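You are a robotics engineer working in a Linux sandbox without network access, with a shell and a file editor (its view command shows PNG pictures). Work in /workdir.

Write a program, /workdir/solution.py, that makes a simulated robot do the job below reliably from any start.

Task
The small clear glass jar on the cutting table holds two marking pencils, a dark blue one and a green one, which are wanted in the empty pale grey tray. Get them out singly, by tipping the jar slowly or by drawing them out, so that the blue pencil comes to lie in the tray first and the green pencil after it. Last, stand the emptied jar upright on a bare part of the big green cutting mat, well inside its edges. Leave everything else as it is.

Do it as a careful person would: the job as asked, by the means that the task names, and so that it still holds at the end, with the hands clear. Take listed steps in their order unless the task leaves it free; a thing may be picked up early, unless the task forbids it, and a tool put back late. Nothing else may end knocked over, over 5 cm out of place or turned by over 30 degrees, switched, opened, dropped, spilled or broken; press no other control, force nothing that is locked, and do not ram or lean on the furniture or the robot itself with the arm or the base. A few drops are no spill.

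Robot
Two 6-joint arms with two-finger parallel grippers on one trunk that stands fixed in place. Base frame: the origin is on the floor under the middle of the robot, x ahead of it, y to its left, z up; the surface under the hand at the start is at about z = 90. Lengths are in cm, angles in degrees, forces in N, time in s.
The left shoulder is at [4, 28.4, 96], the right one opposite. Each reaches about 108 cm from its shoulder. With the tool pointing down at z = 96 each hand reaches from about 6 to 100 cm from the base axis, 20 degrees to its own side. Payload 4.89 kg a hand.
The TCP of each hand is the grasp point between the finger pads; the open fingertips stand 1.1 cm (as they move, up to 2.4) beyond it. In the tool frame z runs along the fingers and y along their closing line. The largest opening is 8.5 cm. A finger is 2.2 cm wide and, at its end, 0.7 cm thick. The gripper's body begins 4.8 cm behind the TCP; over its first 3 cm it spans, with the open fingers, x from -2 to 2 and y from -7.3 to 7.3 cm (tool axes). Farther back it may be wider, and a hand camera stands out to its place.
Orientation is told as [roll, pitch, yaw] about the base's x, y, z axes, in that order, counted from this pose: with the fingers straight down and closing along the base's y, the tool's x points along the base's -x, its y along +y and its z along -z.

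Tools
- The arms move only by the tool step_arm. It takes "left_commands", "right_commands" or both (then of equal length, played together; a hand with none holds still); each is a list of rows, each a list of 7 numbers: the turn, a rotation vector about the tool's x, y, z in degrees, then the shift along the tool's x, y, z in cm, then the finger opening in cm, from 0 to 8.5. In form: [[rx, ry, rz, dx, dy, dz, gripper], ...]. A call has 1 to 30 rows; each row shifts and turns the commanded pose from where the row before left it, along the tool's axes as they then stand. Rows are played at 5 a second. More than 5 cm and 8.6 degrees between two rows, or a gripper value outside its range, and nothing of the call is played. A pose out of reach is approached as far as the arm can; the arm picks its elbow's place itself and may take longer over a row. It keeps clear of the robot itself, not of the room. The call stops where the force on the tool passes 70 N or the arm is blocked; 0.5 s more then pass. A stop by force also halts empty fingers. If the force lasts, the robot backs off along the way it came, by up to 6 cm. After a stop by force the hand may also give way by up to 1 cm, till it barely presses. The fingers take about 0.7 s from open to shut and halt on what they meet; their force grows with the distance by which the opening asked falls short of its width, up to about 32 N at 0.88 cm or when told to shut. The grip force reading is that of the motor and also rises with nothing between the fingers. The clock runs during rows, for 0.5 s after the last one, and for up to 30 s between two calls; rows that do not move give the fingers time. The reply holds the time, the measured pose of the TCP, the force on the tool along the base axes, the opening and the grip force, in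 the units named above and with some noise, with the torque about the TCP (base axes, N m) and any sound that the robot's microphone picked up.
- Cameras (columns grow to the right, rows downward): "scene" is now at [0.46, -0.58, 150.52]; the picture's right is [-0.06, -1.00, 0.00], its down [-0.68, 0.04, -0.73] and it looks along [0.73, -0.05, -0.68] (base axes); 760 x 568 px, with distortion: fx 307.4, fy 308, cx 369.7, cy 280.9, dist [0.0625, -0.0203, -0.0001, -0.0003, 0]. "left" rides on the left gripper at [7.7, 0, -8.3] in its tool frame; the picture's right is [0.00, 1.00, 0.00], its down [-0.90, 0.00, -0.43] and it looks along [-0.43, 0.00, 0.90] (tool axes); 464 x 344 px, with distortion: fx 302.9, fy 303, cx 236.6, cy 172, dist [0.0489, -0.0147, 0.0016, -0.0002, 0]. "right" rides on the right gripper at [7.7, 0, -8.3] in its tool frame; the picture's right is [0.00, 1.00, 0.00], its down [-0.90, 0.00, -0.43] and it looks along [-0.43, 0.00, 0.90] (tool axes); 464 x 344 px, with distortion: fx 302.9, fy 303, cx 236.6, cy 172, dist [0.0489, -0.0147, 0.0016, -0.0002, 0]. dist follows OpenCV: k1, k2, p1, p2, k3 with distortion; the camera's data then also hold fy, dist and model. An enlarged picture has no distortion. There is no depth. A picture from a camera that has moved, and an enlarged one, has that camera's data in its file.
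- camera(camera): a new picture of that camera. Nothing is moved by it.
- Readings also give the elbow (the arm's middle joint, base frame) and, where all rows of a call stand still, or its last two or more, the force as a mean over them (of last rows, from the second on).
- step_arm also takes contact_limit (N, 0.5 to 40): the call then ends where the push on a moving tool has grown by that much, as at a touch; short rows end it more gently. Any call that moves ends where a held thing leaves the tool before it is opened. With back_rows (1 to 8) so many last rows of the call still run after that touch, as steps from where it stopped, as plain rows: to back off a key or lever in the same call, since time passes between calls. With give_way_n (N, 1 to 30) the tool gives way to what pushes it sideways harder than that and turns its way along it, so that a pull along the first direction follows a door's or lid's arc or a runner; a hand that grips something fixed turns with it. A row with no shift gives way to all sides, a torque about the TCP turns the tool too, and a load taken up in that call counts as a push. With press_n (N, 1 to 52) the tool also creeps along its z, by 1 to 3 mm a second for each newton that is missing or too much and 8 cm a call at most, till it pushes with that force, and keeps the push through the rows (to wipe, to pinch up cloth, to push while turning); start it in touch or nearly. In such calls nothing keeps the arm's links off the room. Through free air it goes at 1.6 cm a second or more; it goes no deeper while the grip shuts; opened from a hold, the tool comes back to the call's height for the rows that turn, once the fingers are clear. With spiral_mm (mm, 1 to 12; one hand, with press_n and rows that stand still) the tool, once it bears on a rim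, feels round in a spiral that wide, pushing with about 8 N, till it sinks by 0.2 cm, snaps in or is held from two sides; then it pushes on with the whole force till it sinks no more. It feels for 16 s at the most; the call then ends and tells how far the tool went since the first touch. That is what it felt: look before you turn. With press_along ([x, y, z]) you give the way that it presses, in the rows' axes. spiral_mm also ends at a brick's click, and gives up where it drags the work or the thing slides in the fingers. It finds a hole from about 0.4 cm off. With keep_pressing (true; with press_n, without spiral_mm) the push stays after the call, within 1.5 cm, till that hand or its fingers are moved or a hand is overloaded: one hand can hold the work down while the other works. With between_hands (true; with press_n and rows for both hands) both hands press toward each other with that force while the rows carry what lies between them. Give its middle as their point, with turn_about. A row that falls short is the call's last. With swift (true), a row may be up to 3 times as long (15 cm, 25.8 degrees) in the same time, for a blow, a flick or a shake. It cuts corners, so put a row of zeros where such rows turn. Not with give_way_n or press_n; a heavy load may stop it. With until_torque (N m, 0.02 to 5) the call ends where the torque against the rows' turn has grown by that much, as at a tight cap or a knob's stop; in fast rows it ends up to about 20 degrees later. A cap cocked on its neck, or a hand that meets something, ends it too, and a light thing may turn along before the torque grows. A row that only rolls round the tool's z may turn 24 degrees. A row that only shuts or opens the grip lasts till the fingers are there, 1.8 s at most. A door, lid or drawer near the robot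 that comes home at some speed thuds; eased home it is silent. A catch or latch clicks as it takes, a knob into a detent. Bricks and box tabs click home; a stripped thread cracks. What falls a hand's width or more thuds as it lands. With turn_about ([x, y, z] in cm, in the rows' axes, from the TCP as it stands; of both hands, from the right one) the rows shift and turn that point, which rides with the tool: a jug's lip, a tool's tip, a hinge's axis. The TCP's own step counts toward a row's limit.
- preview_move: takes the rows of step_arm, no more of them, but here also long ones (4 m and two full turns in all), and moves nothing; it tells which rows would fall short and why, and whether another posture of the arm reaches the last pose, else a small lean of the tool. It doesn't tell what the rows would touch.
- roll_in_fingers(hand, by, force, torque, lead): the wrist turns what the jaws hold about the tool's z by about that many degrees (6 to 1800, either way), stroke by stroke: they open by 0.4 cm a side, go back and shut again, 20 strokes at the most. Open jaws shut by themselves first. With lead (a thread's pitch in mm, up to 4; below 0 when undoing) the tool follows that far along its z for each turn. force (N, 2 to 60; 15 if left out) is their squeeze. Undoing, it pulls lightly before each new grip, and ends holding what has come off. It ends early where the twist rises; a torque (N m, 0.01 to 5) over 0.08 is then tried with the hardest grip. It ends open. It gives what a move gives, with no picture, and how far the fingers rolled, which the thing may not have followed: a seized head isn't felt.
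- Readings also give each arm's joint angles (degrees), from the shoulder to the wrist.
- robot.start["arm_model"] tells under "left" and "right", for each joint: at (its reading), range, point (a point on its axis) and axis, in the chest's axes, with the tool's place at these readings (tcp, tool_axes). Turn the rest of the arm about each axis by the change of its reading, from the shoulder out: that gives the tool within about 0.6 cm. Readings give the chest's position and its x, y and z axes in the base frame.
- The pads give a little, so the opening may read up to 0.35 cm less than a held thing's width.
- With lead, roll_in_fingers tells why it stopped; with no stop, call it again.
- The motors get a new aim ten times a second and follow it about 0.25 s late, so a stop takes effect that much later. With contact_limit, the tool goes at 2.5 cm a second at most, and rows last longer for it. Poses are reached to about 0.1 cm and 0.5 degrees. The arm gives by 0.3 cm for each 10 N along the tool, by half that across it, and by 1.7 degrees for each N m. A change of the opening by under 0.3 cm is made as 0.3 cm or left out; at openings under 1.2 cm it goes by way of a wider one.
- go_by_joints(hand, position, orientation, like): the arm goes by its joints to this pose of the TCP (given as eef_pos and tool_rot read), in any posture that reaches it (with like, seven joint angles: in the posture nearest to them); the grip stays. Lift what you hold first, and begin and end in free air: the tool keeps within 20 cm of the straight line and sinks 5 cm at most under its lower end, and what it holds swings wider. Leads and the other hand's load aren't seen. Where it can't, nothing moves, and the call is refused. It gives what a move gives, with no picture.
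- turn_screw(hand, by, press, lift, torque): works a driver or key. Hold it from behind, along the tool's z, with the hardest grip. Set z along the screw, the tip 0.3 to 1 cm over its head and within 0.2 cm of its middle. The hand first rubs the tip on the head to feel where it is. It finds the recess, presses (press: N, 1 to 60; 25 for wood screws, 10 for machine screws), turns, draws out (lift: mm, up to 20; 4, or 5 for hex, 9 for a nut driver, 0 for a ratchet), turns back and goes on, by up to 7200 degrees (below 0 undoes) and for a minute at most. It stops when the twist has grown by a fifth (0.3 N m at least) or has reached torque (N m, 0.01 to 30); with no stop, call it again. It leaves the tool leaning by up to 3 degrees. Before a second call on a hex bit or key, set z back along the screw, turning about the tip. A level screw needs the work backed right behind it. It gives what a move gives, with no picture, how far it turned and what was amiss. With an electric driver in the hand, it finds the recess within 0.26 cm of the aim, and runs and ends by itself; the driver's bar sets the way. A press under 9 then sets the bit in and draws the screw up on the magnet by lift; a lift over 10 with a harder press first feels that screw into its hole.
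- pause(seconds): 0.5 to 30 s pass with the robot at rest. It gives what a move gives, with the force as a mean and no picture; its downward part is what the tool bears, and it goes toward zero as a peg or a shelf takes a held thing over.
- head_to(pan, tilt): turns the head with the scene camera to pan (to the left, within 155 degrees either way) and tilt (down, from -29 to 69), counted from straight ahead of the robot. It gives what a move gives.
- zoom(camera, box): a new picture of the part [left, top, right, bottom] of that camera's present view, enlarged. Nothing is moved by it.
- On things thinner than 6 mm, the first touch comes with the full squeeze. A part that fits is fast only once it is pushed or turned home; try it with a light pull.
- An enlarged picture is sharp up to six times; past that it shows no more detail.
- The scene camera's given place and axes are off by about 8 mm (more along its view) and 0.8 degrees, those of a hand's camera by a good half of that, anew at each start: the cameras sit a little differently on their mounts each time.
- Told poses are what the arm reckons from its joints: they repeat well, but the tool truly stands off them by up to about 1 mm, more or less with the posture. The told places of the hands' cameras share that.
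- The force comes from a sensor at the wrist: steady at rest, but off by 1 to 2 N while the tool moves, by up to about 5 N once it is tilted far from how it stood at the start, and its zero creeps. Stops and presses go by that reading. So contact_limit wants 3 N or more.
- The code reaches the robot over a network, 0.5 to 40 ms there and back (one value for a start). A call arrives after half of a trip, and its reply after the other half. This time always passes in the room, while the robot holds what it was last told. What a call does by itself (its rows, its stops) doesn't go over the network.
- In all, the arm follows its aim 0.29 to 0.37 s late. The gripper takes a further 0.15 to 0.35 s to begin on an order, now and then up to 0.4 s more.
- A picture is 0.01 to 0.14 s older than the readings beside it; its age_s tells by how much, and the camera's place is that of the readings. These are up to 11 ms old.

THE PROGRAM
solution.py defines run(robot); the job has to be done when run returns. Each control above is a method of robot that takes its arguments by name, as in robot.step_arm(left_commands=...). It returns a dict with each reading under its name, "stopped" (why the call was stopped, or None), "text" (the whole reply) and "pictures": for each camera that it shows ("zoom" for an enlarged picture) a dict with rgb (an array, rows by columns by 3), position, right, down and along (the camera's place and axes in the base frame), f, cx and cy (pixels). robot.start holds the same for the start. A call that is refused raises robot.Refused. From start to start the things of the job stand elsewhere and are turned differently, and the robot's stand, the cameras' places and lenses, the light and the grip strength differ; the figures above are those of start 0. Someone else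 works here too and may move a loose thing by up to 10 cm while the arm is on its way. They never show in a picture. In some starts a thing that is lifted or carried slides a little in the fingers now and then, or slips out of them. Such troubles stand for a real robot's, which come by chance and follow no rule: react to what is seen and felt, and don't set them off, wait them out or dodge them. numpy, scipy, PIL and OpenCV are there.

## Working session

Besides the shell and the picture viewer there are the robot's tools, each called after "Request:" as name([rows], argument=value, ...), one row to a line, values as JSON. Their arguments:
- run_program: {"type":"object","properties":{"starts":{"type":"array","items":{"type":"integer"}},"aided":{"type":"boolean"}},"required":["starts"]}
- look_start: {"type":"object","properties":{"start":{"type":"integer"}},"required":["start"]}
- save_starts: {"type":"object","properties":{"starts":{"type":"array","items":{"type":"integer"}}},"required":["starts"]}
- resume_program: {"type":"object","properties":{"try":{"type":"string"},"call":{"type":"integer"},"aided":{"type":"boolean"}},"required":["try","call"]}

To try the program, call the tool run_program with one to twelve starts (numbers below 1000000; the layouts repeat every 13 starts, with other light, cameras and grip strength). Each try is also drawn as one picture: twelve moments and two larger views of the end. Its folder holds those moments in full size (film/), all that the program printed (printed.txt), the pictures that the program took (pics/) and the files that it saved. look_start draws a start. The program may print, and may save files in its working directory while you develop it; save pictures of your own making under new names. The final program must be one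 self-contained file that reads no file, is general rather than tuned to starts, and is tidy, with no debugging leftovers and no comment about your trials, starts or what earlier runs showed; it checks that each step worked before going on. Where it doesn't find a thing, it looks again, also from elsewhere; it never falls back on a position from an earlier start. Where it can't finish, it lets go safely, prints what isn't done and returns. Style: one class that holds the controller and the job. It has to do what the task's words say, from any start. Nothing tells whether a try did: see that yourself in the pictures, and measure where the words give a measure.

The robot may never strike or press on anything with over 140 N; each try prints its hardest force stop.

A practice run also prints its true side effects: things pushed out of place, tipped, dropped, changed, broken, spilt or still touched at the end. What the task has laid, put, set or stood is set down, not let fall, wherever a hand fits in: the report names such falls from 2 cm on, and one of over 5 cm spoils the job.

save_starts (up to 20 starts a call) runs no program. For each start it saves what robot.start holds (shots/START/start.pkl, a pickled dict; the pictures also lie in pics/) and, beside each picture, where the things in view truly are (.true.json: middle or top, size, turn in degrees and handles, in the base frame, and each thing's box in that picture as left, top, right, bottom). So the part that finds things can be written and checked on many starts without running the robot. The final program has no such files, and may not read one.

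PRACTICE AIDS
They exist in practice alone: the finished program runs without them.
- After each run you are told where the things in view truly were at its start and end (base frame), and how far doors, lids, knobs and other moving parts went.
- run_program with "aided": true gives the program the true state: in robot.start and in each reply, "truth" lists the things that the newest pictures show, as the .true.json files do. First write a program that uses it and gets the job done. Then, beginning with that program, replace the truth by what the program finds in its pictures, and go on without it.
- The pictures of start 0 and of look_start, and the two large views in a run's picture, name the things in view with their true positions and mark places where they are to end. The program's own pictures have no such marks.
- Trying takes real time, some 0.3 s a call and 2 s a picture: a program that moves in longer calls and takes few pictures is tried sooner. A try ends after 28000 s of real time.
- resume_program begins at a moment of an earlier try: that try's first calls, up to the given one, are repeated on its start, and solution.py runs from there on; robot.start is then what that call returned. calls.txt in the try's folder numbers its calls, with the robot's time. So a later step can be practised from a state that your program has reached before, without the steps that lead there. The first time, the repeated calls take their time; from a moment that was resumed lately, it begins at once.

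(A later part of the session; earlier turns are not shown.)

```bash
cd /workdir; wc -l src/*; cat src/1_head.py src/2_arm.py
```

```text
  117 src/1_head.py
  210 src/2_arm.py
  315 src/4_see.py
  277 src/6_job.py
  919 total
"""Draws two marking pencils out of a glass jar, lays them in a tray (blue, then green) and stands
the empty jar on a bare part of the cutting mat.

Things are found by fitting their shapes to calibrated pictures, and each is looked at again just
before the hand closes on it or goes into it. Lengths are in cm and angles in degrees, in the base
frame. A pose is a pair (place of the TCP, matrix whose columns are the tool's axes).
"""
from types import SimpleNamespace as Record

import cv2
import numpy as np
from scipy import ndimage
from scipy.spatial.transform import Rotation

UP = np.array([0.0, 0.0, 1.0])
TOOL_DOWN = np.diag([-1.0, 1.0, -1.0])
SIDES = {"left": 1, "right": -1}
CAMERA_ON_TOOL = np.array([7.7, 0.0, -8.3])
CAMERA_VIEW = np.array([-0.43, 0.0, 0.903])
OPEN, AJAR = 8.5, 2.5           # finger openings for the jar and for a pencil
TOUCH = 4.0                     # N
ATTEMPTS = 6

TABLE = 90.0
SAFE_HEIGHT = TABLE + 22.0      # from here up the hand clears what stands on the table
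CARRY_HEIGHT = TABLE + 28.0     # and from here up a hanging pencil does
PENCIL_SHAFT, PENCIL_RADIUS = 12.3, 0.6
JAR_RADIUS, JAR_SHOULDER, JAR_HEIGHT, JAR_FLOOR = 3.4, 7.4, 9.0, 0.5
JAR_GRIP = 6.0                  # height of the TCP over the jar's base
TRAY_HALF = np.array([16.5, 7.5])
TRAY_HEIGHT, TRAY_WALL = 6.0, 0.35
MAT_TOP = TABLE + 0.3


def unit(v):
    return v / np.maximum(np.linalg.norm(v, axis=-1, keepdims=True), 1e-9)


def spin(axis, degrees):
    return Rotation.from_rotvec(degrees * unit(np.asarray(axis, float)), degrees=True).as_matrix()


def angle_about(a, b, axis):
    """The turn about a unit axis that takes a toward b."""
    return np.degrees(np.arctan2(np.cross(a, b) @ axis, a @ b - (a @ axis) * (b @ axis)))


def swing(a, b):
    """The shortest turn that takes the unit vector a to b."""
    axis = np.cross(a, b) + [1e-12, 0, 0]
    return spin(axis, np.degrees(np.arccos(np.clip(a @ b, -1, 1))))


def turn_between(a, b):
    return np.degrees(Rotation.from_matrix(a.T @ b).magnitude())


def wrapped(degrees, period=360):
    return (degrees + period / 2) % period - period / 2


def heading(v):
    return np.degrees(np.arctan2(v[1], v[0]))


def level(degrees):
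    """Level unit vectors with these headings."""
    angle = np.radians(degrees)
    return np.stack([np.cos(angle), np.sin(angle), 0 * angle], axis=-1)


def facing(yaw, tilt=0.0):
    """Tool axes with the fingers raised from straight down by tilt, toward the heading yaw."""
    return Rotation.from_euler("yz", [-tilt, yaw], degrees=True).as_matrix() @ TOOL_DOWN


def at_height(place, z):
    return np.array([place[0], place[1], z], float)


def apart(a, b):
    """Distance as seen from above."""
    return np.linalg.norm((np.asarray(a) - b)[..., :2], axis=-1)


def lattice(*axes):
    return np.stack(np.meshgrid(*axes, indexing="ij"), axis=-1)


def ramp(value, low, high):
    return np.clip((value - low) / (high - low), 0.0, 1.0)


def disc(radius):
    return cv2.getStructuringElement(cv2.MORPH_ELLIPSE, (2 * round(radius) + 1,) * 2)


def best_fit(score, start, spans, steps, rounds=4):
    """Maximises score (which rates rows of parameters) on ever finer grids: the best row and its value."""
    best, spans, steps = np.array(start, float), np.array(spans, float), np.array(steps, float)
    for _ in range(rounds):
        counts = np.round(spans / steps)
        trials = best + lattice(*[np.arange(-n, n + 1) for n in counts]).reshape(-1, len(best)) * steps
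        values = np.concatenate([score(trials[i:i + 2000]) for i in range(0, len(trials), 2000)])
        best, spans, steps = trials[values.argmax()], steps, steps / 2
    return best, values.max()


CELL = 0.5
GRID = lattice(np.arange(10, 135, CELL), np.arange(-75, 75, CELL), [MAT_TOP])[:, :, 0]     # the table, for maps
PATCHES = lattice([50.0, 90.0], [0.0, 40.0, -40.0], [TABLE]).reshape(-1, 3)               # places to search


def cell_of(places):
    return tuple(np.round((places - GRID[0, 0])[..., :2] / CELL).astype(int).T)


class PencilJob:
    """The controller of both arms and the job done with them."""

    def __init__(self, robot):
        self.robot = robot
        self.state = robot.start
        self.arms = {hand: self.read_arm(hand) for hand in SIDES}
        self.opening = dict.fromkeys(SIDES, OPEN)
        self.mount_error = {}
        self.random = np.random.default_rng(0)
        self.tray = self.jar = None
        self.pencils = {}       # by colour, as last seen
        self.taken_at = {}      # by hand, the pose in which it took what it holds

    # ---------------------------------------------------------------- the arms

    def read_arm(self, hand):
        """The six moving joints of an arm at the start, in the base frame."""
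        model, moving = self.state["arm_model"][hand], [0, 1, 3, 4, 5, 6]
        axes, origin = np.array(self.state["chest axes"]), np.array(self.state["chest position"])
        at, limits, point, axis = (np.array(model[key])[moving] for key in ("at", "range", "point", "axis"))
        return Record(at=at, limits=limits, point=point @ axes + origin, axis=axis @ axes,
                      tcp=model["tcp"] @ axes + origin, tool=(model["tool_axes"] @ axes).T)

    def joint_angles(self, hand, pose):
        """The elbow-up posture for a pose; None if it is out of reach or too near the trunk or the table."""
        arm, (place, tool) = self.arms[hand], pose
        base, normal, tool_z = arm.point[0], arm.axis[1], arm.tool[:, 2]
        hand_length = (arm.tcp - arm.point[4]) @ tool_z
        first_wrist = arm.tcp - hand_length * tool_z
        aside = (first_wrist - base) @ normal
        reach = place - hand_length * tool[:, 2] - base
        if apart(reach, 0) < abs(aside) + 5:
            return None
        pan = heading(reach) - np.degrees(np.arcsin(aside / apart(reach, 0))) - heading(np.cross(normal, UP))
        back = spin(UP, -pan)
        wrist, tool = base + back @ reach, back @ tool
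        fifth = unit(np.cross(normal, tool[:, 2])) * np.sign(np.cross(normal, tool_z) @ arm.axis[4])
        knuckle = wrist - fifth * ((first_wrist - arm.point[4]) @ arm.axis[4])
        links = np.array([arm.point[2] - arm.point[1], arm.point[3] - arm.point[2], knuckle - arm.point[1]])
        upper, fore, span = links - np.outer(links @ normal, normal)
        a, b, c = np.linalg.norm([upper, fore, span], axis=1)
        cosine = (a * a + c * c - b * b) / (2 * a * c)
        x, y, z = ((np.array([arm.point[1] + span, knuckle, wrist]) - base) @ back + base).T
        if abs(cosine) > 0.99 or np.hypot(x / 22, y / 60).min() < 1 or z.min() < TABLE + 17:
            return None
        raised = spin(normal, -np.degrees(np.arccos(cosine))) @ span * a / c
        pitches = [angle_about(upper, raised, normal), angle_about(fore, span - raised, normal),
                   angle_about(arm.axis[4], fifth, normal)]
        turned = spin(normal, pitches[2])
        bend = angle_about(turned @ tool_z, tool[:, 2], fifth)
        turned = spin(fifth, bend) @ turned
        roll = angle_about(turned @ arm.tool[:, 0], tool[:, 0], turned @ arm.axis[5])
        angles = arm.at + [pan * arm.axis[0][2], pitches[0], pitches[1] - pitches[0],
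                           (pitches[2] - pitches[1]) * np.sign(arm.axis[3] @ normal), bend, roll]
        middle, half = arm.limits.mean(axis=1), np.ptp(arm.limits, axis=1) / 2
        offsets = wrapped(angles - middle)
        return middle + offsets if (np.abs(offsets) < half - 3).all() else None

    def effort(self, hand, pose):
        """The largest turn of a joint from the present posture to that for a pose; infinite if there is none."""
        angles = self.joint_angles(hand, pose)
        return np.inf if angles is None else np.abs(angles - np.delete(self.state[hand + "_joint angles"], 2)).max()

    def pose(self, hand):
        turn = Rotation.from_euler("xyz", self.state[hand + "_tool_rot"], degrees=True)
        return np.array(self.state[hand + "_eef_pos"]), turn.as_matrix() @ TOOL_DOWN

    def width(self, hand):
        return self.state[hand + "_gripper_width"]

    def leg(self, hand, start, goal, step):
        """Poses that ease from start to goal, rolling whichever way the wrist allows; None if it can't."""
        leans = [Rotation.from_matrix(swing(-UP, tool[:, 2])) for _, tool in (start, goal)]
        rolls = [heading(-lean.inv().apply(tool[:, 0])) for lean, (_, tool) in zip(leans, (start, goal))]
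        first, last = (lean.as_rotvec(degrees=True) for lean in leans)
        short = wrapped(rolls[1] - rolls[0])
        for roll in (short, short - np.copysign(360, short)):
            rows = max(np.linalg.norm(goal[0] - start[0]) / step, (np.linalg.norm(last - first) + abs(roll)) / 8)
            shares = 0.5 - 0.5 * np.cos(np.linspace(0, np.pi, int(1.6 * rows) + 2))[1:]
            poses = [(start[0] + share * (goal[0] - start[0]),
                      Rotation.from_rotvec(first + share * (last - first), degrees=True).as_matrix()
                      @ facing(rolls[0] + share * roll)) for share in shares]
            angles = [self.joint_angles(hand, pose) for pose in poses]
            if all(a is not None for a in angles) and (np.abs(np.diff(angles, axis=0)) < 45).all():
                return poses
        return None

    def route(self, hand, goals, step=4.5):
        """The poses from the present one through these goals; None if a leg can't be made."""
        poses = [self.pose(hand)]
        for goal in goals:
            leg = self.leg(hand, poses[-1], goal, step)
            if leg is None:
                return None
            poses += leg
        return poses

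    def rows(self, hand, poses):
        return [[*Rotation.from_matrix(a[1].T @ b[1]).as_rotvec(degrees=True).tolist(),
                 *((b[0] - a[0]) @ a[1]).tolist(), self.opening[hand]] for a, b in zip(poses, poses[1:])]

    def in_reach(self, hand, goals):
        """Whether the arm can go through these poses, by its geometry and by the robot's own preview."""
        poses = all(self.joint_angles(hand, goal) is not None for goal in goals) and self.route(hand, goals)
        if not poses:
            return False
        sample = [poses[i] for i in np.linspace(0, len(poses) - 1, min(len(poses), 31)).astype(int)]
        try:
            return "fall short" not in self.robot.preview_move(**{hand + "_commands": self.rows(hand, sample)})["text"]
        except self.robot.Refused:
            return False

    def move(self, hand, *goals, step=4.5, **stops):
        """Goes through these poses, at most step cm a row. True if the hand got to the last one."""
        poses = self.route(hand, goals, step)
        if poses is None:
            return False
        rows = self.rows(hand, poses + poses[-1:])
        for first in range(0, len(rows), 30):
            self.state = self.robot.step_arm(**{hand + "_commands": rows[first:first + 30]}, **stops)
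            if self.state["stopped"]:
                return False
        place, tool = self.pose(hand)
        return np.linalg.norm(place - goals[-1][0]) < 0.6 and turn_between(tool, goals[-1][1]) < 3

    def rise(self, hand):
        place, tool = self.pose(hand)
        return place[2] > SAFE_HEIGHT - 1 or self.move(hand, (at_height(place, SAFE_HEIGHT), tool), step=2.5)

    def travel(self, hand, plans, step=4.5):
        """Picks the first plan (a list of poses) that is in reach and goes over everything to its first pose.

        Returns that plan; None if there is none, or if the hand didn't get there."""
        midway = np.array([55.0, 20.0 * SIDES[hand], TABLE + 35]), facing(0)
        if self.rise(hand):
            for plan in plans:
                for detour in ([], [midway]):
                    if self.in_reach(hand, detour + plan):
                        return plan if self.move(hand, *detour, plan[0], step=step) else None
        return None

    def park(self, hand):
        """Takes a hand aside, out of the head camera's view and the other arm's way."""
        goal = np.array([36.0, 55.0 * SIDES[hand], TABLE + 35]), facing(0)
        if apart(self.pose(hand)[0], goal[0]) > 1 and not self.travel(hand, [[goal]]):
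            raise RuntimeError(f"the {hand} hand can't get out of the way")

    def jaws(self, hand, opening):
        if opening != self.opening[hand]:
            self.opening[hand] = opening
            self.state = self.robot.step_arm(**{hand + "_commands": [[0, 0, 0, 0, 0, 0, opening]] * 2})

    def grip(self, hand, width):
        """Shuts the jaws. True if they hold something of this width; otherwise they open again."""
        opening = self.opening[hand]
        self.jaws(hand, 0.0)
        if abs(self.width(hand) - width) > 0.5:
            self.jaws(hand, opening)
            return False
        self.taken_at[hand] = self.pose(hand)
        return True

    def holds(self, hand):
        return hand in self.taken_at and self.width(hand) > 0.5

    def lower(self, hand, goal):
        """Goes straight on to a pose, ending at a touch. Returns how far short of it the hand ended."""
        place = self.pose(hand)[0]
        near = goal[0] + unit(place - goal[0]) * min(2.0, np.linalg.norm(place - goal[0]))
        if self.move(hand, (near, goal[1]), step=1.0, contact_limit=TOUCH):
            self.move(hand, goal, step=0.3, contact_limit=TOUCH)
        return np.linalg.norm(self.pose(hand)[0] - goal[0])

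    def release(self, hand):
        if self.taken_at.pop(hand, None):
            self.jaws(hand, OPEN if self.width(hand) > AJAR else AJAR - 0.3)
        self.rise(hand)

    def let_go(self, hand):
        """Sets what a hand still holds back where it was taken, and takes the hand clear."""
        if self.holds(hand):
            place, tool = self.taken_at[hand]
            above = at_height(place, CARRY_HEIGHT), tool
            if apart(self.pose(hand)[0], place) > 1 and not self.travel(hand, [[above]], step=3):
                place, tool = at_height(self.pose(hand)[0], TABLE), self.pose(hand)[1]
            self.lower(hand, (place, tool))
        self.release(hand)

    @staticmethod
    def hand_boxes(opening):
        """Low and high corners of boxes round one half (y > 0) of the hand, from the fingertip back."""
        pad = opening / 2
        tip = np.sqrt(5.75 ** 2 - (pad - 0.55) ** 2) - 3.35
        return np.array([[(-1.1, pad, tip - 1.3), (1.1, pad + 0.75, tip)],
                         [(-1.1, pad, tip - 3.8), (1.1, pad + 1.3, tip - 1.3)],
                         [(-1.4, pad, tip - 5.8), (1.4, pad + 3.3, tip - 3.8)],
                         [(-1.4, pad, tip - 7.3), (1.4, min(pad + 4.2, 7.4), tip - 5.8)],
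                         [(-2.0, 0, -7.8), (2.0, min(pad + 5.5, 7.4), -4.8)],
                         [(-4.0, 0, -24.0), (4.0, 7.0, -7.8)],
                         [(0, 0, -11.5), (10.0, 2.3, -6.0)]])

    def clearance(self, pose, opening, balls):
        """The least gap between balls (rows of centre and radius) and the hand with the room between its jaws."""
        local = (balls[:, :3] - pose[0]) @ pose[1]
        boxes = self.hand_boxes(opening)
        boxes[:, 0, 1] = -boxes[:, 1, 1]
        gaps = np.maximum(boxes[:, None, 0] - local, local - boxes[:, None, 1]).max(axis=-1)
        return (gaps - balls[:, 3]).min()
```

```bash
cd /workdir; cat src/4_see.py
```

```text
    # ---------------------------------------------------------------- pictures

    def as_view(self, camera, picture):
        """A picture without distortion, with its camera's corrected place and the part that shows the room."""
        rgb, f = picture["rgb"], picture["f"]
        clear = np.ones(rgb.shape[:2], np.uint8)
        if "dist" in picture:
            lens = np.array([[f, 0, picture["cx"]], [0, picture["fy"], picture["cy"]], [0, 0, 1]])
            ideal = np.array([[f, 0, picture["cx"]], [0, f, picture["cy"]], [0, 0, 1]])
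            maps = cv2.initUndistortRectifyMap(lens, np.array(picture["dist"]), None, ideal,
                                               rgb.shape[1::-1], cv2.CV_32FC1)
            rgb = cv2.remap(rgb, *maps, cv2.INTER_LINEAR, borderMode=cv2.BORDER_REPLICATE)
            clear = cv2.remap(clear, *maps, cv2.INTER_NEAREST)
        axes = np.array([picture["right"], picture["down"], picture["along"]])
        red, green, blue = np.log(cv2.GaussianBlur(rgb.astype(np.float32), (0, 0), 0.8) + 8).transpose(2, 0, 1)
        view = Record(rgb=rgb, red=red, green=green, blue=blue, clear=clear, f=f, axes=axes,
                      centre=np.array([picture["cx"], picture["cy"]]),
                      place=picture["position"] + self.mount_error.get(camera, np.zeros(3)) @ axes)
        if camera in SIDES:
            place, tool = self.pose(camera)
            for box in self.hand_boxes(self.width(camera))[:5]:
                for mirror in ([1, 1, 1], [1, -1, 1]):
                    self.paint(view, clear, (lattice(*box.T).reshape(-1, 3) * mirror) @ tool.T + place, 0)
        return view

    def look(self, hand):
        return self.as_view(hand, self.robot.camera(camera=hand)["pictures"][hand])

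    def look_from_head(self, place, reach):
        """An enlarged picture from the head of all within reach of a place."""
        picture = self.robot.start["pictures"]["scene"]
        sight = place - picture["position"]
        self.state = self.robot.head_to(pan=float(heading(sight)),
                                        tilt=min(69.0, float(heading([apart(sight, 0), -sight[2]]))))
        middle = np.array(picture["rgb"].shape[1::-1]) / 2
        half = middle * min(1, picture["f"] * reach / np.linalg.norm(sight) / middle[1])
        box = np.r_[middle - half, middle + half].astype(int).tolist()
        return self.as_view("scene", self.robot.zoom(camera="scene", box=box)["pictures"]["zoom"])

    def look_around(self, hand, place, distance=33.0, tilt=10.0):
        """Slanting views of a place from up to three sides; the first ones also calibrate the hand's camera."""
        self.rise(hand)
        self.jaws(hand, OPEN)
        eye = distance * CAMERA_VIEW + CAMERA_ON_TOOL
        tools = [facing(yaw, tilt) for yaw in range(0, 360, 10)]
        lookouts, views = [(at_height(place, TABLE + 4) - tool @ eye, tool) for tool in tools], []
        while len(views) < 3:
            if not self.travel(hand, [[pose] for pose in sorted(lookouts, key=lambda pose: self.effort(hand, pose))]):
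                break
            views.append(self.look(hand))
            lookouts = [pose for pose in lookouts if abs(pose[1][:, 1] @ self.pose(hand)[1][:, 1]) < 0.7]
        if hand not in self.mount_error and len(views) > 1:
            shift, match = self.fit_mount(hand, views)
            if match > 0.35:
                self.mount_error[hand] = shift
                for view in views:
                    view.place = view.place + shift @ view.axes
        return views

    @staticmethod
    def project(view, points):
        local = (points - view.place) @ view.axes.T
        return view.centre + view.f * local[..., :2] / np.maximum(local[..., 2:], 0.1)

    @staticmethod
    def scale(view, point):
        """Pixels per cm at a point."""
        return view.f / max((point - view.place) @ view.axes[2], 5.0)

    def paint(self, view, image, points, value):
        """Fills the part of an image that the hull of these points covers."""
        cv2.fillConvexPoly(image, cv2.convexHull(self.project(view, points).astype(np.int32)), value)

    def read(self, view, image, points):
        """An image's values where these points show in it; NaN where they are out of sight."""
        pixels = np.moveaxis(self.project(view, points), -1, 0)[::-1]
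        return ndimage.map_coordinates(np.where(view.clear > 0, image, np.nan), pixels, order=1, cval=np.nan)

    @staticmethod
    def mean_seen(values, least=0.5):
        """The mean along the last axis of what is in sight; it sinks where less than a share least is."""
        return np.nansum(values, axis=-1) / np.maximum((~np.isnan(values)).sum(axis=-1), least * values.shape[-1])

    def fit_mount(self, hand, views):
        """A hand camera's shift on its mount, from the dark outline of the open pads: shift and match."""
        view, (place, tool) = views[-1], self.pose(hand)
        light = np.mean([np.maximum(v.red, v.green) for v in views], axis=0)
        edges = np.array([[(-1.2, 0, -1.5), (-1.2, 0, 0.4)], [(-0.7, 0, 0.95), (0.5, 0, 0.95)],
                          [(1.0, 0.15, 0.95), (1.0, 0.55, 0.95)], [(1.0, 0.7, 0.65), (1.0, 0.7, 0.15)]])
        edges += [0, self.width(hand) / 2, 0]
        edges = np.concatenate([edges, edges[:, ::-1] * [1, -1, 1]])
        points = np.linspace(edges[:, 0], edges[:, 1], 10, axis=1) @ tool.T + place

        def contrast(shifts, gap):
            pixels = self.project(view, points - (shifts @ view.axes)[:, None, None])
            outward = gap * unit(pixels[..., -1:, :] - pixels[..., :1, :])[..., ::-1] * [1, -1]
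            outside, inside = (ndimage.map_coordinates(light, np.moveaxis(p, -1, 0)[::-1], order=1, mode="nearest")
                               for p in (pixels + outward, pixels - outward))
            return np.tanh(outside - inside).mean(axis=(1, 2))

        rough, match = best_fit(lambda s: contrast(s, 4), np.zeros(3), [1.5, 1.5, 2.4], [0.12, 0.12, 0.3], 2)
        return best_fit(lambda s: contrast(s, 1.2), rough, [0.2, 0.2, 0.4], [0.04, 0.04, 0.08], 3)[0], match

    # ---------------------------------------------------------------- the tray in pictures

    @staticmethod
    def greyness(view):
        return (ramp(view.blue - view.red, -0.75, -0.45) * ramp(view.blue - view.red, 0.45, 0.25)
                * ramp(np.abs(view.green - view.red), 0.3, 0.2) * ramp(view.green, 3.4, 3.8))

    @staticmethod
    def tray_outline(rows, inset, viewpoint=None):
        """Points round the rim for rows (x, y, yaw); from a viewpoint, walls that face it count from their foot."""
        long, short = np.linspace(-15.5, 15.5, 14), np.linspace(-6.5, 6.5, 9)
        half = TRAY_HALF - inset
        local = np.array([(u, side * half[1], 0, side) for side in (-1, 1) for u in long]
                         + [(side * half[0], v, side, 0) for side in (-1, 1) for v in short])
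        axes = np.stack([level(rows[:, 2]), level(rows[:, 2] + 90)], axis=1)
        points = (rows * [1, 1, 0] + [0, 0, TABLE + TRAY_HEIGHT])[:, None] + local[:, :2] @ axes
        if viewpoint is not None:
            points[..., 2] -= TRAY_HEIGHT * (((viewpoint - points) * (local[:, 2:] @ axes)).sum(axis=-1) > 0)
        return points

    def fit_tray(self, views, near, span):
        """The tray within span of a place: a grey box whose pale rim stands out. None if it isn't there."""
        greys = [self.greyness(view) for view in views]

        def grey_box(rows):
            total = 0
            for view, grey in zip(views, greys):
                inside = np.concatenate([self.tray_outline(rows, 1.2), self.tray_outline(rows, 4.5)[:, ::2]], axis=1)
                total += self.mean_seen(self.read(view, grey, inside) - 0.5)
                total -= self.mean_seen(self.read(view, grey, self.tray_outline(rows, -1.2, view.place)) - 0.5)
            return total / len(views)

        def rim(rows):
            total = 0
            for view, grey in zip(views, greys):
                top, outside = self.tray_outline(rows, 0.17), self.tray_outline(rows, -0.3)
                step = self.read(view, view.blue, top) - self.read(view, view.blue, outside)
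                total += np.nansum(np.tanh(step / 0.5) * self.read(view, grey, top), axis=-1) / top.shape[1]
            return total / len(views)

        rough, fill = best_fit(grey_box, [near[0], near[1], 0], [span, span, 90], [1.5, 1.5, 7.5], 2)
        frame = np.array([level(rough[2]), level(rough[2] + 90), UP])
        change, match = best_fit(lambda rows: rim(rough + rows @ frame), np.zeros(3), [6, 2.4, 6], [0.3, 0.3, 1.5], 3)
        x, y, yaw = rough + change @ frame
        if fill < 0.5 or match < 0.22:
            return None
        return Record(centre=np.array([x, y, TABLE + TRAY_WALL]), yaw=yaw, fill=fill, match=match)

    # ---------------------------------------------------------------- the jar in pictures

    def glassiness(self, view, near):
        """Thin lines that are darker and greyer than their surroundings, as glass is where it is seen edge-on."""
        size = int(1.1 * self.scale(view, near)) * 2 + 1
        around = np.log(cv2.medianBlur(view.rgb, size).astype(np.float32) + 8).transpose(2, 0, 1)
        darker = np.maximum(around[0], around[1]) - np.maximum(view.red, view.green)
        greyer = np.ptp(around, axis=0) - np.ptp([view.red, view.green, view.blue], axis=0)
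        return ramp(darker + 0.7 * np.minimum(greyer, 2 * darker + 0.1), 0.03, 0.3)

    @staticmethod
    def jar_outline(bases, axes, inset, viewpoint):
        """Points on the silhouettes of jars, that far inside them: ten each at the front, back, left and right."""
        offset = viewpoint - bases
        height = (offset * axes).sum(axis=1, keepdims=True)
        aside = offset - height * axes + 1e-6
        limit = np.arccos(np.minimum(JAR_RADIUS / np.linalg.norm(aside, axis=1, keepdims=True), 1))
        arc, flank = np.linspace(-54, 54, 10), np.r_[np.linspace(66, 114, 5), np.full(5, 90)]
        ring = np.radians(np.r_[arc, 180 - arc, flank, -flank])
        wall = np.r_[np.zeros(20), np.tile(np.r_[np.zeros(5), np.linspace(1.2, JAR_SHOULDER - 0.8, 5)], 2)]
        at_top = (np.cos(ring) < np.cos(limit)) == (height > JAR_HEIGHT / 2)
        angles = np.where(wall > 0, np.sign(ring) * limit, ring)[..., None]
        heights = np.where(wall > 0, wall, np.where(at_top, JAR_SHOULDER, 0.6))[..., None]
        outward = np.cos(angles) * unit(aside)[:, None] + np.sin(angles) * np.cross(axes, unit(aside))[:, None]
        points = bases[:, None] + heights * axes[:, None] + JAR_RADIUS * outward
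        sight = unit(points - viewpoint)
        return points - inset * unit(outward - (outward * sight).sum(axis=-1, keepdims=True) * sight)

    def jar_match(self, views, glass, bases, axes):
        """How well jars with these bases and axes fit the views; all four parts of the silhouette must show."""
        total = 0
        for view, lines in zip(views, glass):
            outside, edge, band = (self.read(view, lines, self.jar_outline(bases, axes, inset, view.place))
                                   for inset in (-0.3, 0.1, 0.25))
            parts = self.mean_seen(np.clip(2.5 * ((edge + band) / 2 - outside), -1, 1).reshape(-1, 4, 10))
            total += np.sqrt(np.maximum(parts, 0)).mean(axis=1)
        return (total / len(views)) ** 2

    def fit_jar(self, views, near, span):
        """The upright jar within span of a place; None if it isn't there."""
        glass = [self.glassiness(view, at_height(near, TABLE + 4)) for view in views]

        def upright(rows):
            bases = np.c_[rows, np.full(len(rows), TABLE)]
            return self.jar_match(views, glass, bases, np.broadcast_to(UP, bases.shape))

        place, match = best_fit(upright, near[:2], [span, span], [0.25, 0.25], 3)
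        return Record(base=at_height(place, TABLE), axis=UP, match=match) if match > 0.22 else None

    # ---------------------------------------------------------------- the pencils in pictures

    def pencil_paint(self, view, colour, near):
        """How much each pixel looks like part of a narrow thing in a pencil's colour."""
        warmth = view.red - view.green
        if colour == "blue":
            tint = view.blue - np.maximum(view.red, view.green)
            allowed = ramp(view.blue - view.green + 0.3 * (4.4 - view.green), -0.25, -0.05) * ramp(warmth, 0.6, 0.45)
            allowed *= ramp(view.blue, 3.2, 3.5)
        else:
            tint = 2 * view.green - view.red - view.blue
            allowed = ramp(view.blue - view.green, -0.35, -0.5) * ramp(warmth, -0.6, -0.45)
        narrow = cv2.morphologyEx(tint, cv2.MORPH_TOPHAT, np.ones((int(2.4 * self.scale(view, near)),) * 2))
        return ramp(narrow, 0.08, 0.35) * allowed

    def pencil_match(self, views, paints, middles, axes, least=0.8):
        """How well painted shafts with these middles and axes fit the views, if a share least is in sight."""
        shafts = middles[:, None] + np.linspace(-0.475, 0.475, 16)[:, None] * PENCIL_SHAFT * axes[:, None]
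        total = 0
        for view, paint in zip(views, paints):
            side = unit(np.cross(axes, middles - view.place))[:, None]
            left, right, off_left, off_right = (self.read(view, paint, shafts + gap * side)
                                                for gap in (-0.3, 0.3, -0.95, 0.95))
            total += self.mean_seen((left + right) / 2 - 0.45 * np.nan_to_num(off_left + off_right), least)
        return total / len(views)

    @staticmethod
    def grounded(points, axes):
        """Middles and axes of the shafts on these lines that have their lower end on the table or in the jar."""
        axes = axes * np.copysign(1, axes[:, 2:])
        rise = TABLE + 0.7 + axes[:, 2:] * PENCIL_SHAFT / 2 - points[:, 2:]
        slope = axes[:, 2:]
        return points + np.where(slope > 0.3, axes * rise / np.maximum(slope, 0.3), UP * (rise - rise.clip(-0.8, 0.1))), axes

    def fit_pencil(self, views, colour, near, span):
        """The pencil of this colour within span of a place, standing, leaning or lying; None if it isn't there."""
        paints = [self.pencil_paint(view, colour, at_height(near, TABLE + 6)) for view in views]
        across = np.arange(-span, span, 0.4)
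        cells = lattice(near[0] + across, near[1] + across, TABLE + np.arange(0.6, 14, 0.4)).reshape(-1, 3)
        votes = np.sort([np.nan_to_num(self.read(v, paint, cells)) for v, paint in zip(views, paints)], axis=0)
        votes = votes[:-1].mean(axis=0) ** 4 + 1e-12
        ends = cells[self.random.choice(len(cells), (2, 6000), p=votes / votes.sum())]
        middles, axes = self.grounded(ends.mean(axis=0), unit(ends[1] - ends[0] + 1e-6))
        best = self.pencil_match(views, paints, middles, axes).argmax()
        side = unit(np.cross(axes[best], views[0].place - middles[best]))
        frame = np.array([axes[best], side, np.cross(axes[best], side)])

        def shaft(rows):
            return self.grounded(middles[best] + rows[:, :3] @ frame, unit(axes[best] + rows[:, 3:] @ frame[1:]))

        row, match = best_fit(lambda rows: self.pencil_match(views, paints, *shaft(rows)), np.zeros(5),
                              [2.4, 0.3, 0.3, 0.06, 0.06], [0.6, 0.3, 0.3, 0.06, 0.06])
        middle, axis = (part[0] for part in shaft(row[None]))
        return Record(colour=colour, middle=middle, axis=axis, steep=axis[2] > 0.6, match=match) if match > 0.0 else None

    def pencil_offset(self, hand, pencil):
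        """How far along the closing line a near hand sees a pencil off its supposed place; NaN if unseen."""
        view, shifts = self.look(hand), np.arange(-1.2, 1.21, 0.04)
        middles = pencil.middle + shifts[:, None] * self.pose(hand)[1][:, 1]
        matches = self.pencil_match([view], [self.pencil_paint(view, pencil.colour, pencil.middle)],
                                    middles, np.broadcast_to(pencil.axis, middles.shape), 0.4)
        return shifts[matches > 0.8 * matches.max()].mean() if matches.max() > 0.3 else np.nan

    # ---------------------------------------------------------------- maps of the table

    def greenness(self, view):
        """For each cell of the table, how deep a green it shows, without the mat's printed lines."""
        return ndimage.median_filter(np.nan_to_num(self.read(view, view.green - view.red, GRID)), 5)

    def mat_cells(self, view):
        """The cells within the outline of the largest green area."""
        green = cv2.morphologyEx((self.greenness(view) > 0.35).astype(np.uint8), cv2.MORPH_CLOSE, disc(3 / CELL))
        outlines = cv2.findContours(green, cv2.RETR_EXTERNAL, cv2.CHAIN_APPROX_SIMPLE)[0]
        mat = np.zeros_like(green)
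        if outlines:
            cv2.fillConvexPoly(mat, cv2.convexHull(max(outlines, key=cv2.contourArea)), 1)
        return mat > 0

    def align(self, view, views):
        """Shifts the head's view so that it shows the mat where the more exact hand views do."""
        cells = GRID[::2, ::2][ndimage.binary_dilation(self.mat_cells(view)[::2, ::2], iterations=5)]
        target = np.fmax.reduce([self.read(v, ramp(v.green - v.red, 0, 0.3), cells) for v in views])
        green = ramp(view.green - view.red, 0, 0.3)

        def agreement(shifts):
            seen = self.read(view, green, cells + (shifts @ np.eye(2, 3))[:, None])
            return self.mean_seen(0.5 - np.abs(seen - target), 0.01)

        view.place = view.place - best_fit(agreement, [0, 0], [4, 4], [1, 1], 3)[0] @ np.eye(2, 3)

    def room_on_mat(self, view):
        """For each cell, how far bare mat reaches round it; the edges count as nearer than they are.

        Clear plastic on the mat shows as a paler green, and so does the jar, which is left out."""
        mat, green = self.mat_cells(view), self.greenness(view)
        glass = np.zeros(view.clear.shape)
        self.paint(view, glass, self.jar_outline(self.jar.base[None], UP[None], -1.5, view.place)[0], 1)
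        pale = np.where(self.read(view, glass, GRID) > 0.5, 0.15, 0.82 * np.median(green[green > 0.35]))
        return CELL * np.minimum(ndimage.distance_transform_edt(mat & (green > pale)),
                                 0.6 * ndimage.distance_transform_edt(mat))

    def heights(self, views):
        """For each cell, the least height at which some view shows bare wood or mat behind it."""
        grounds = []
        for view in views:
            warm, yellow = view.red - view.green, view.green - view.blue
            wood, mat = (warm > 0.15) & (warm < 0.65) & (yellow > 0.4), (warm < -0.3) & (yellow > 0.25)
            grounds.append(cv2.erode(((wood | mat) & (view.green > 3.9)).astype(np.float32), disc(1)))
        heights, taken = np.zeros(GRID.shape[:2]), apart(GRID, self.jar.base) > JAR_RADIUS + 0.5
        for height in np.arange(0.5, 14, 0.5):
            heights[taken] = height
            points = GRID[taken] + height * UP
            taken[taken] = ~np.any([self.read(v, ground, points) > 0.9 for v, ground in zip(views, grounds)], axis=0)
        return ndimage.median_filter(heights, 3)
```

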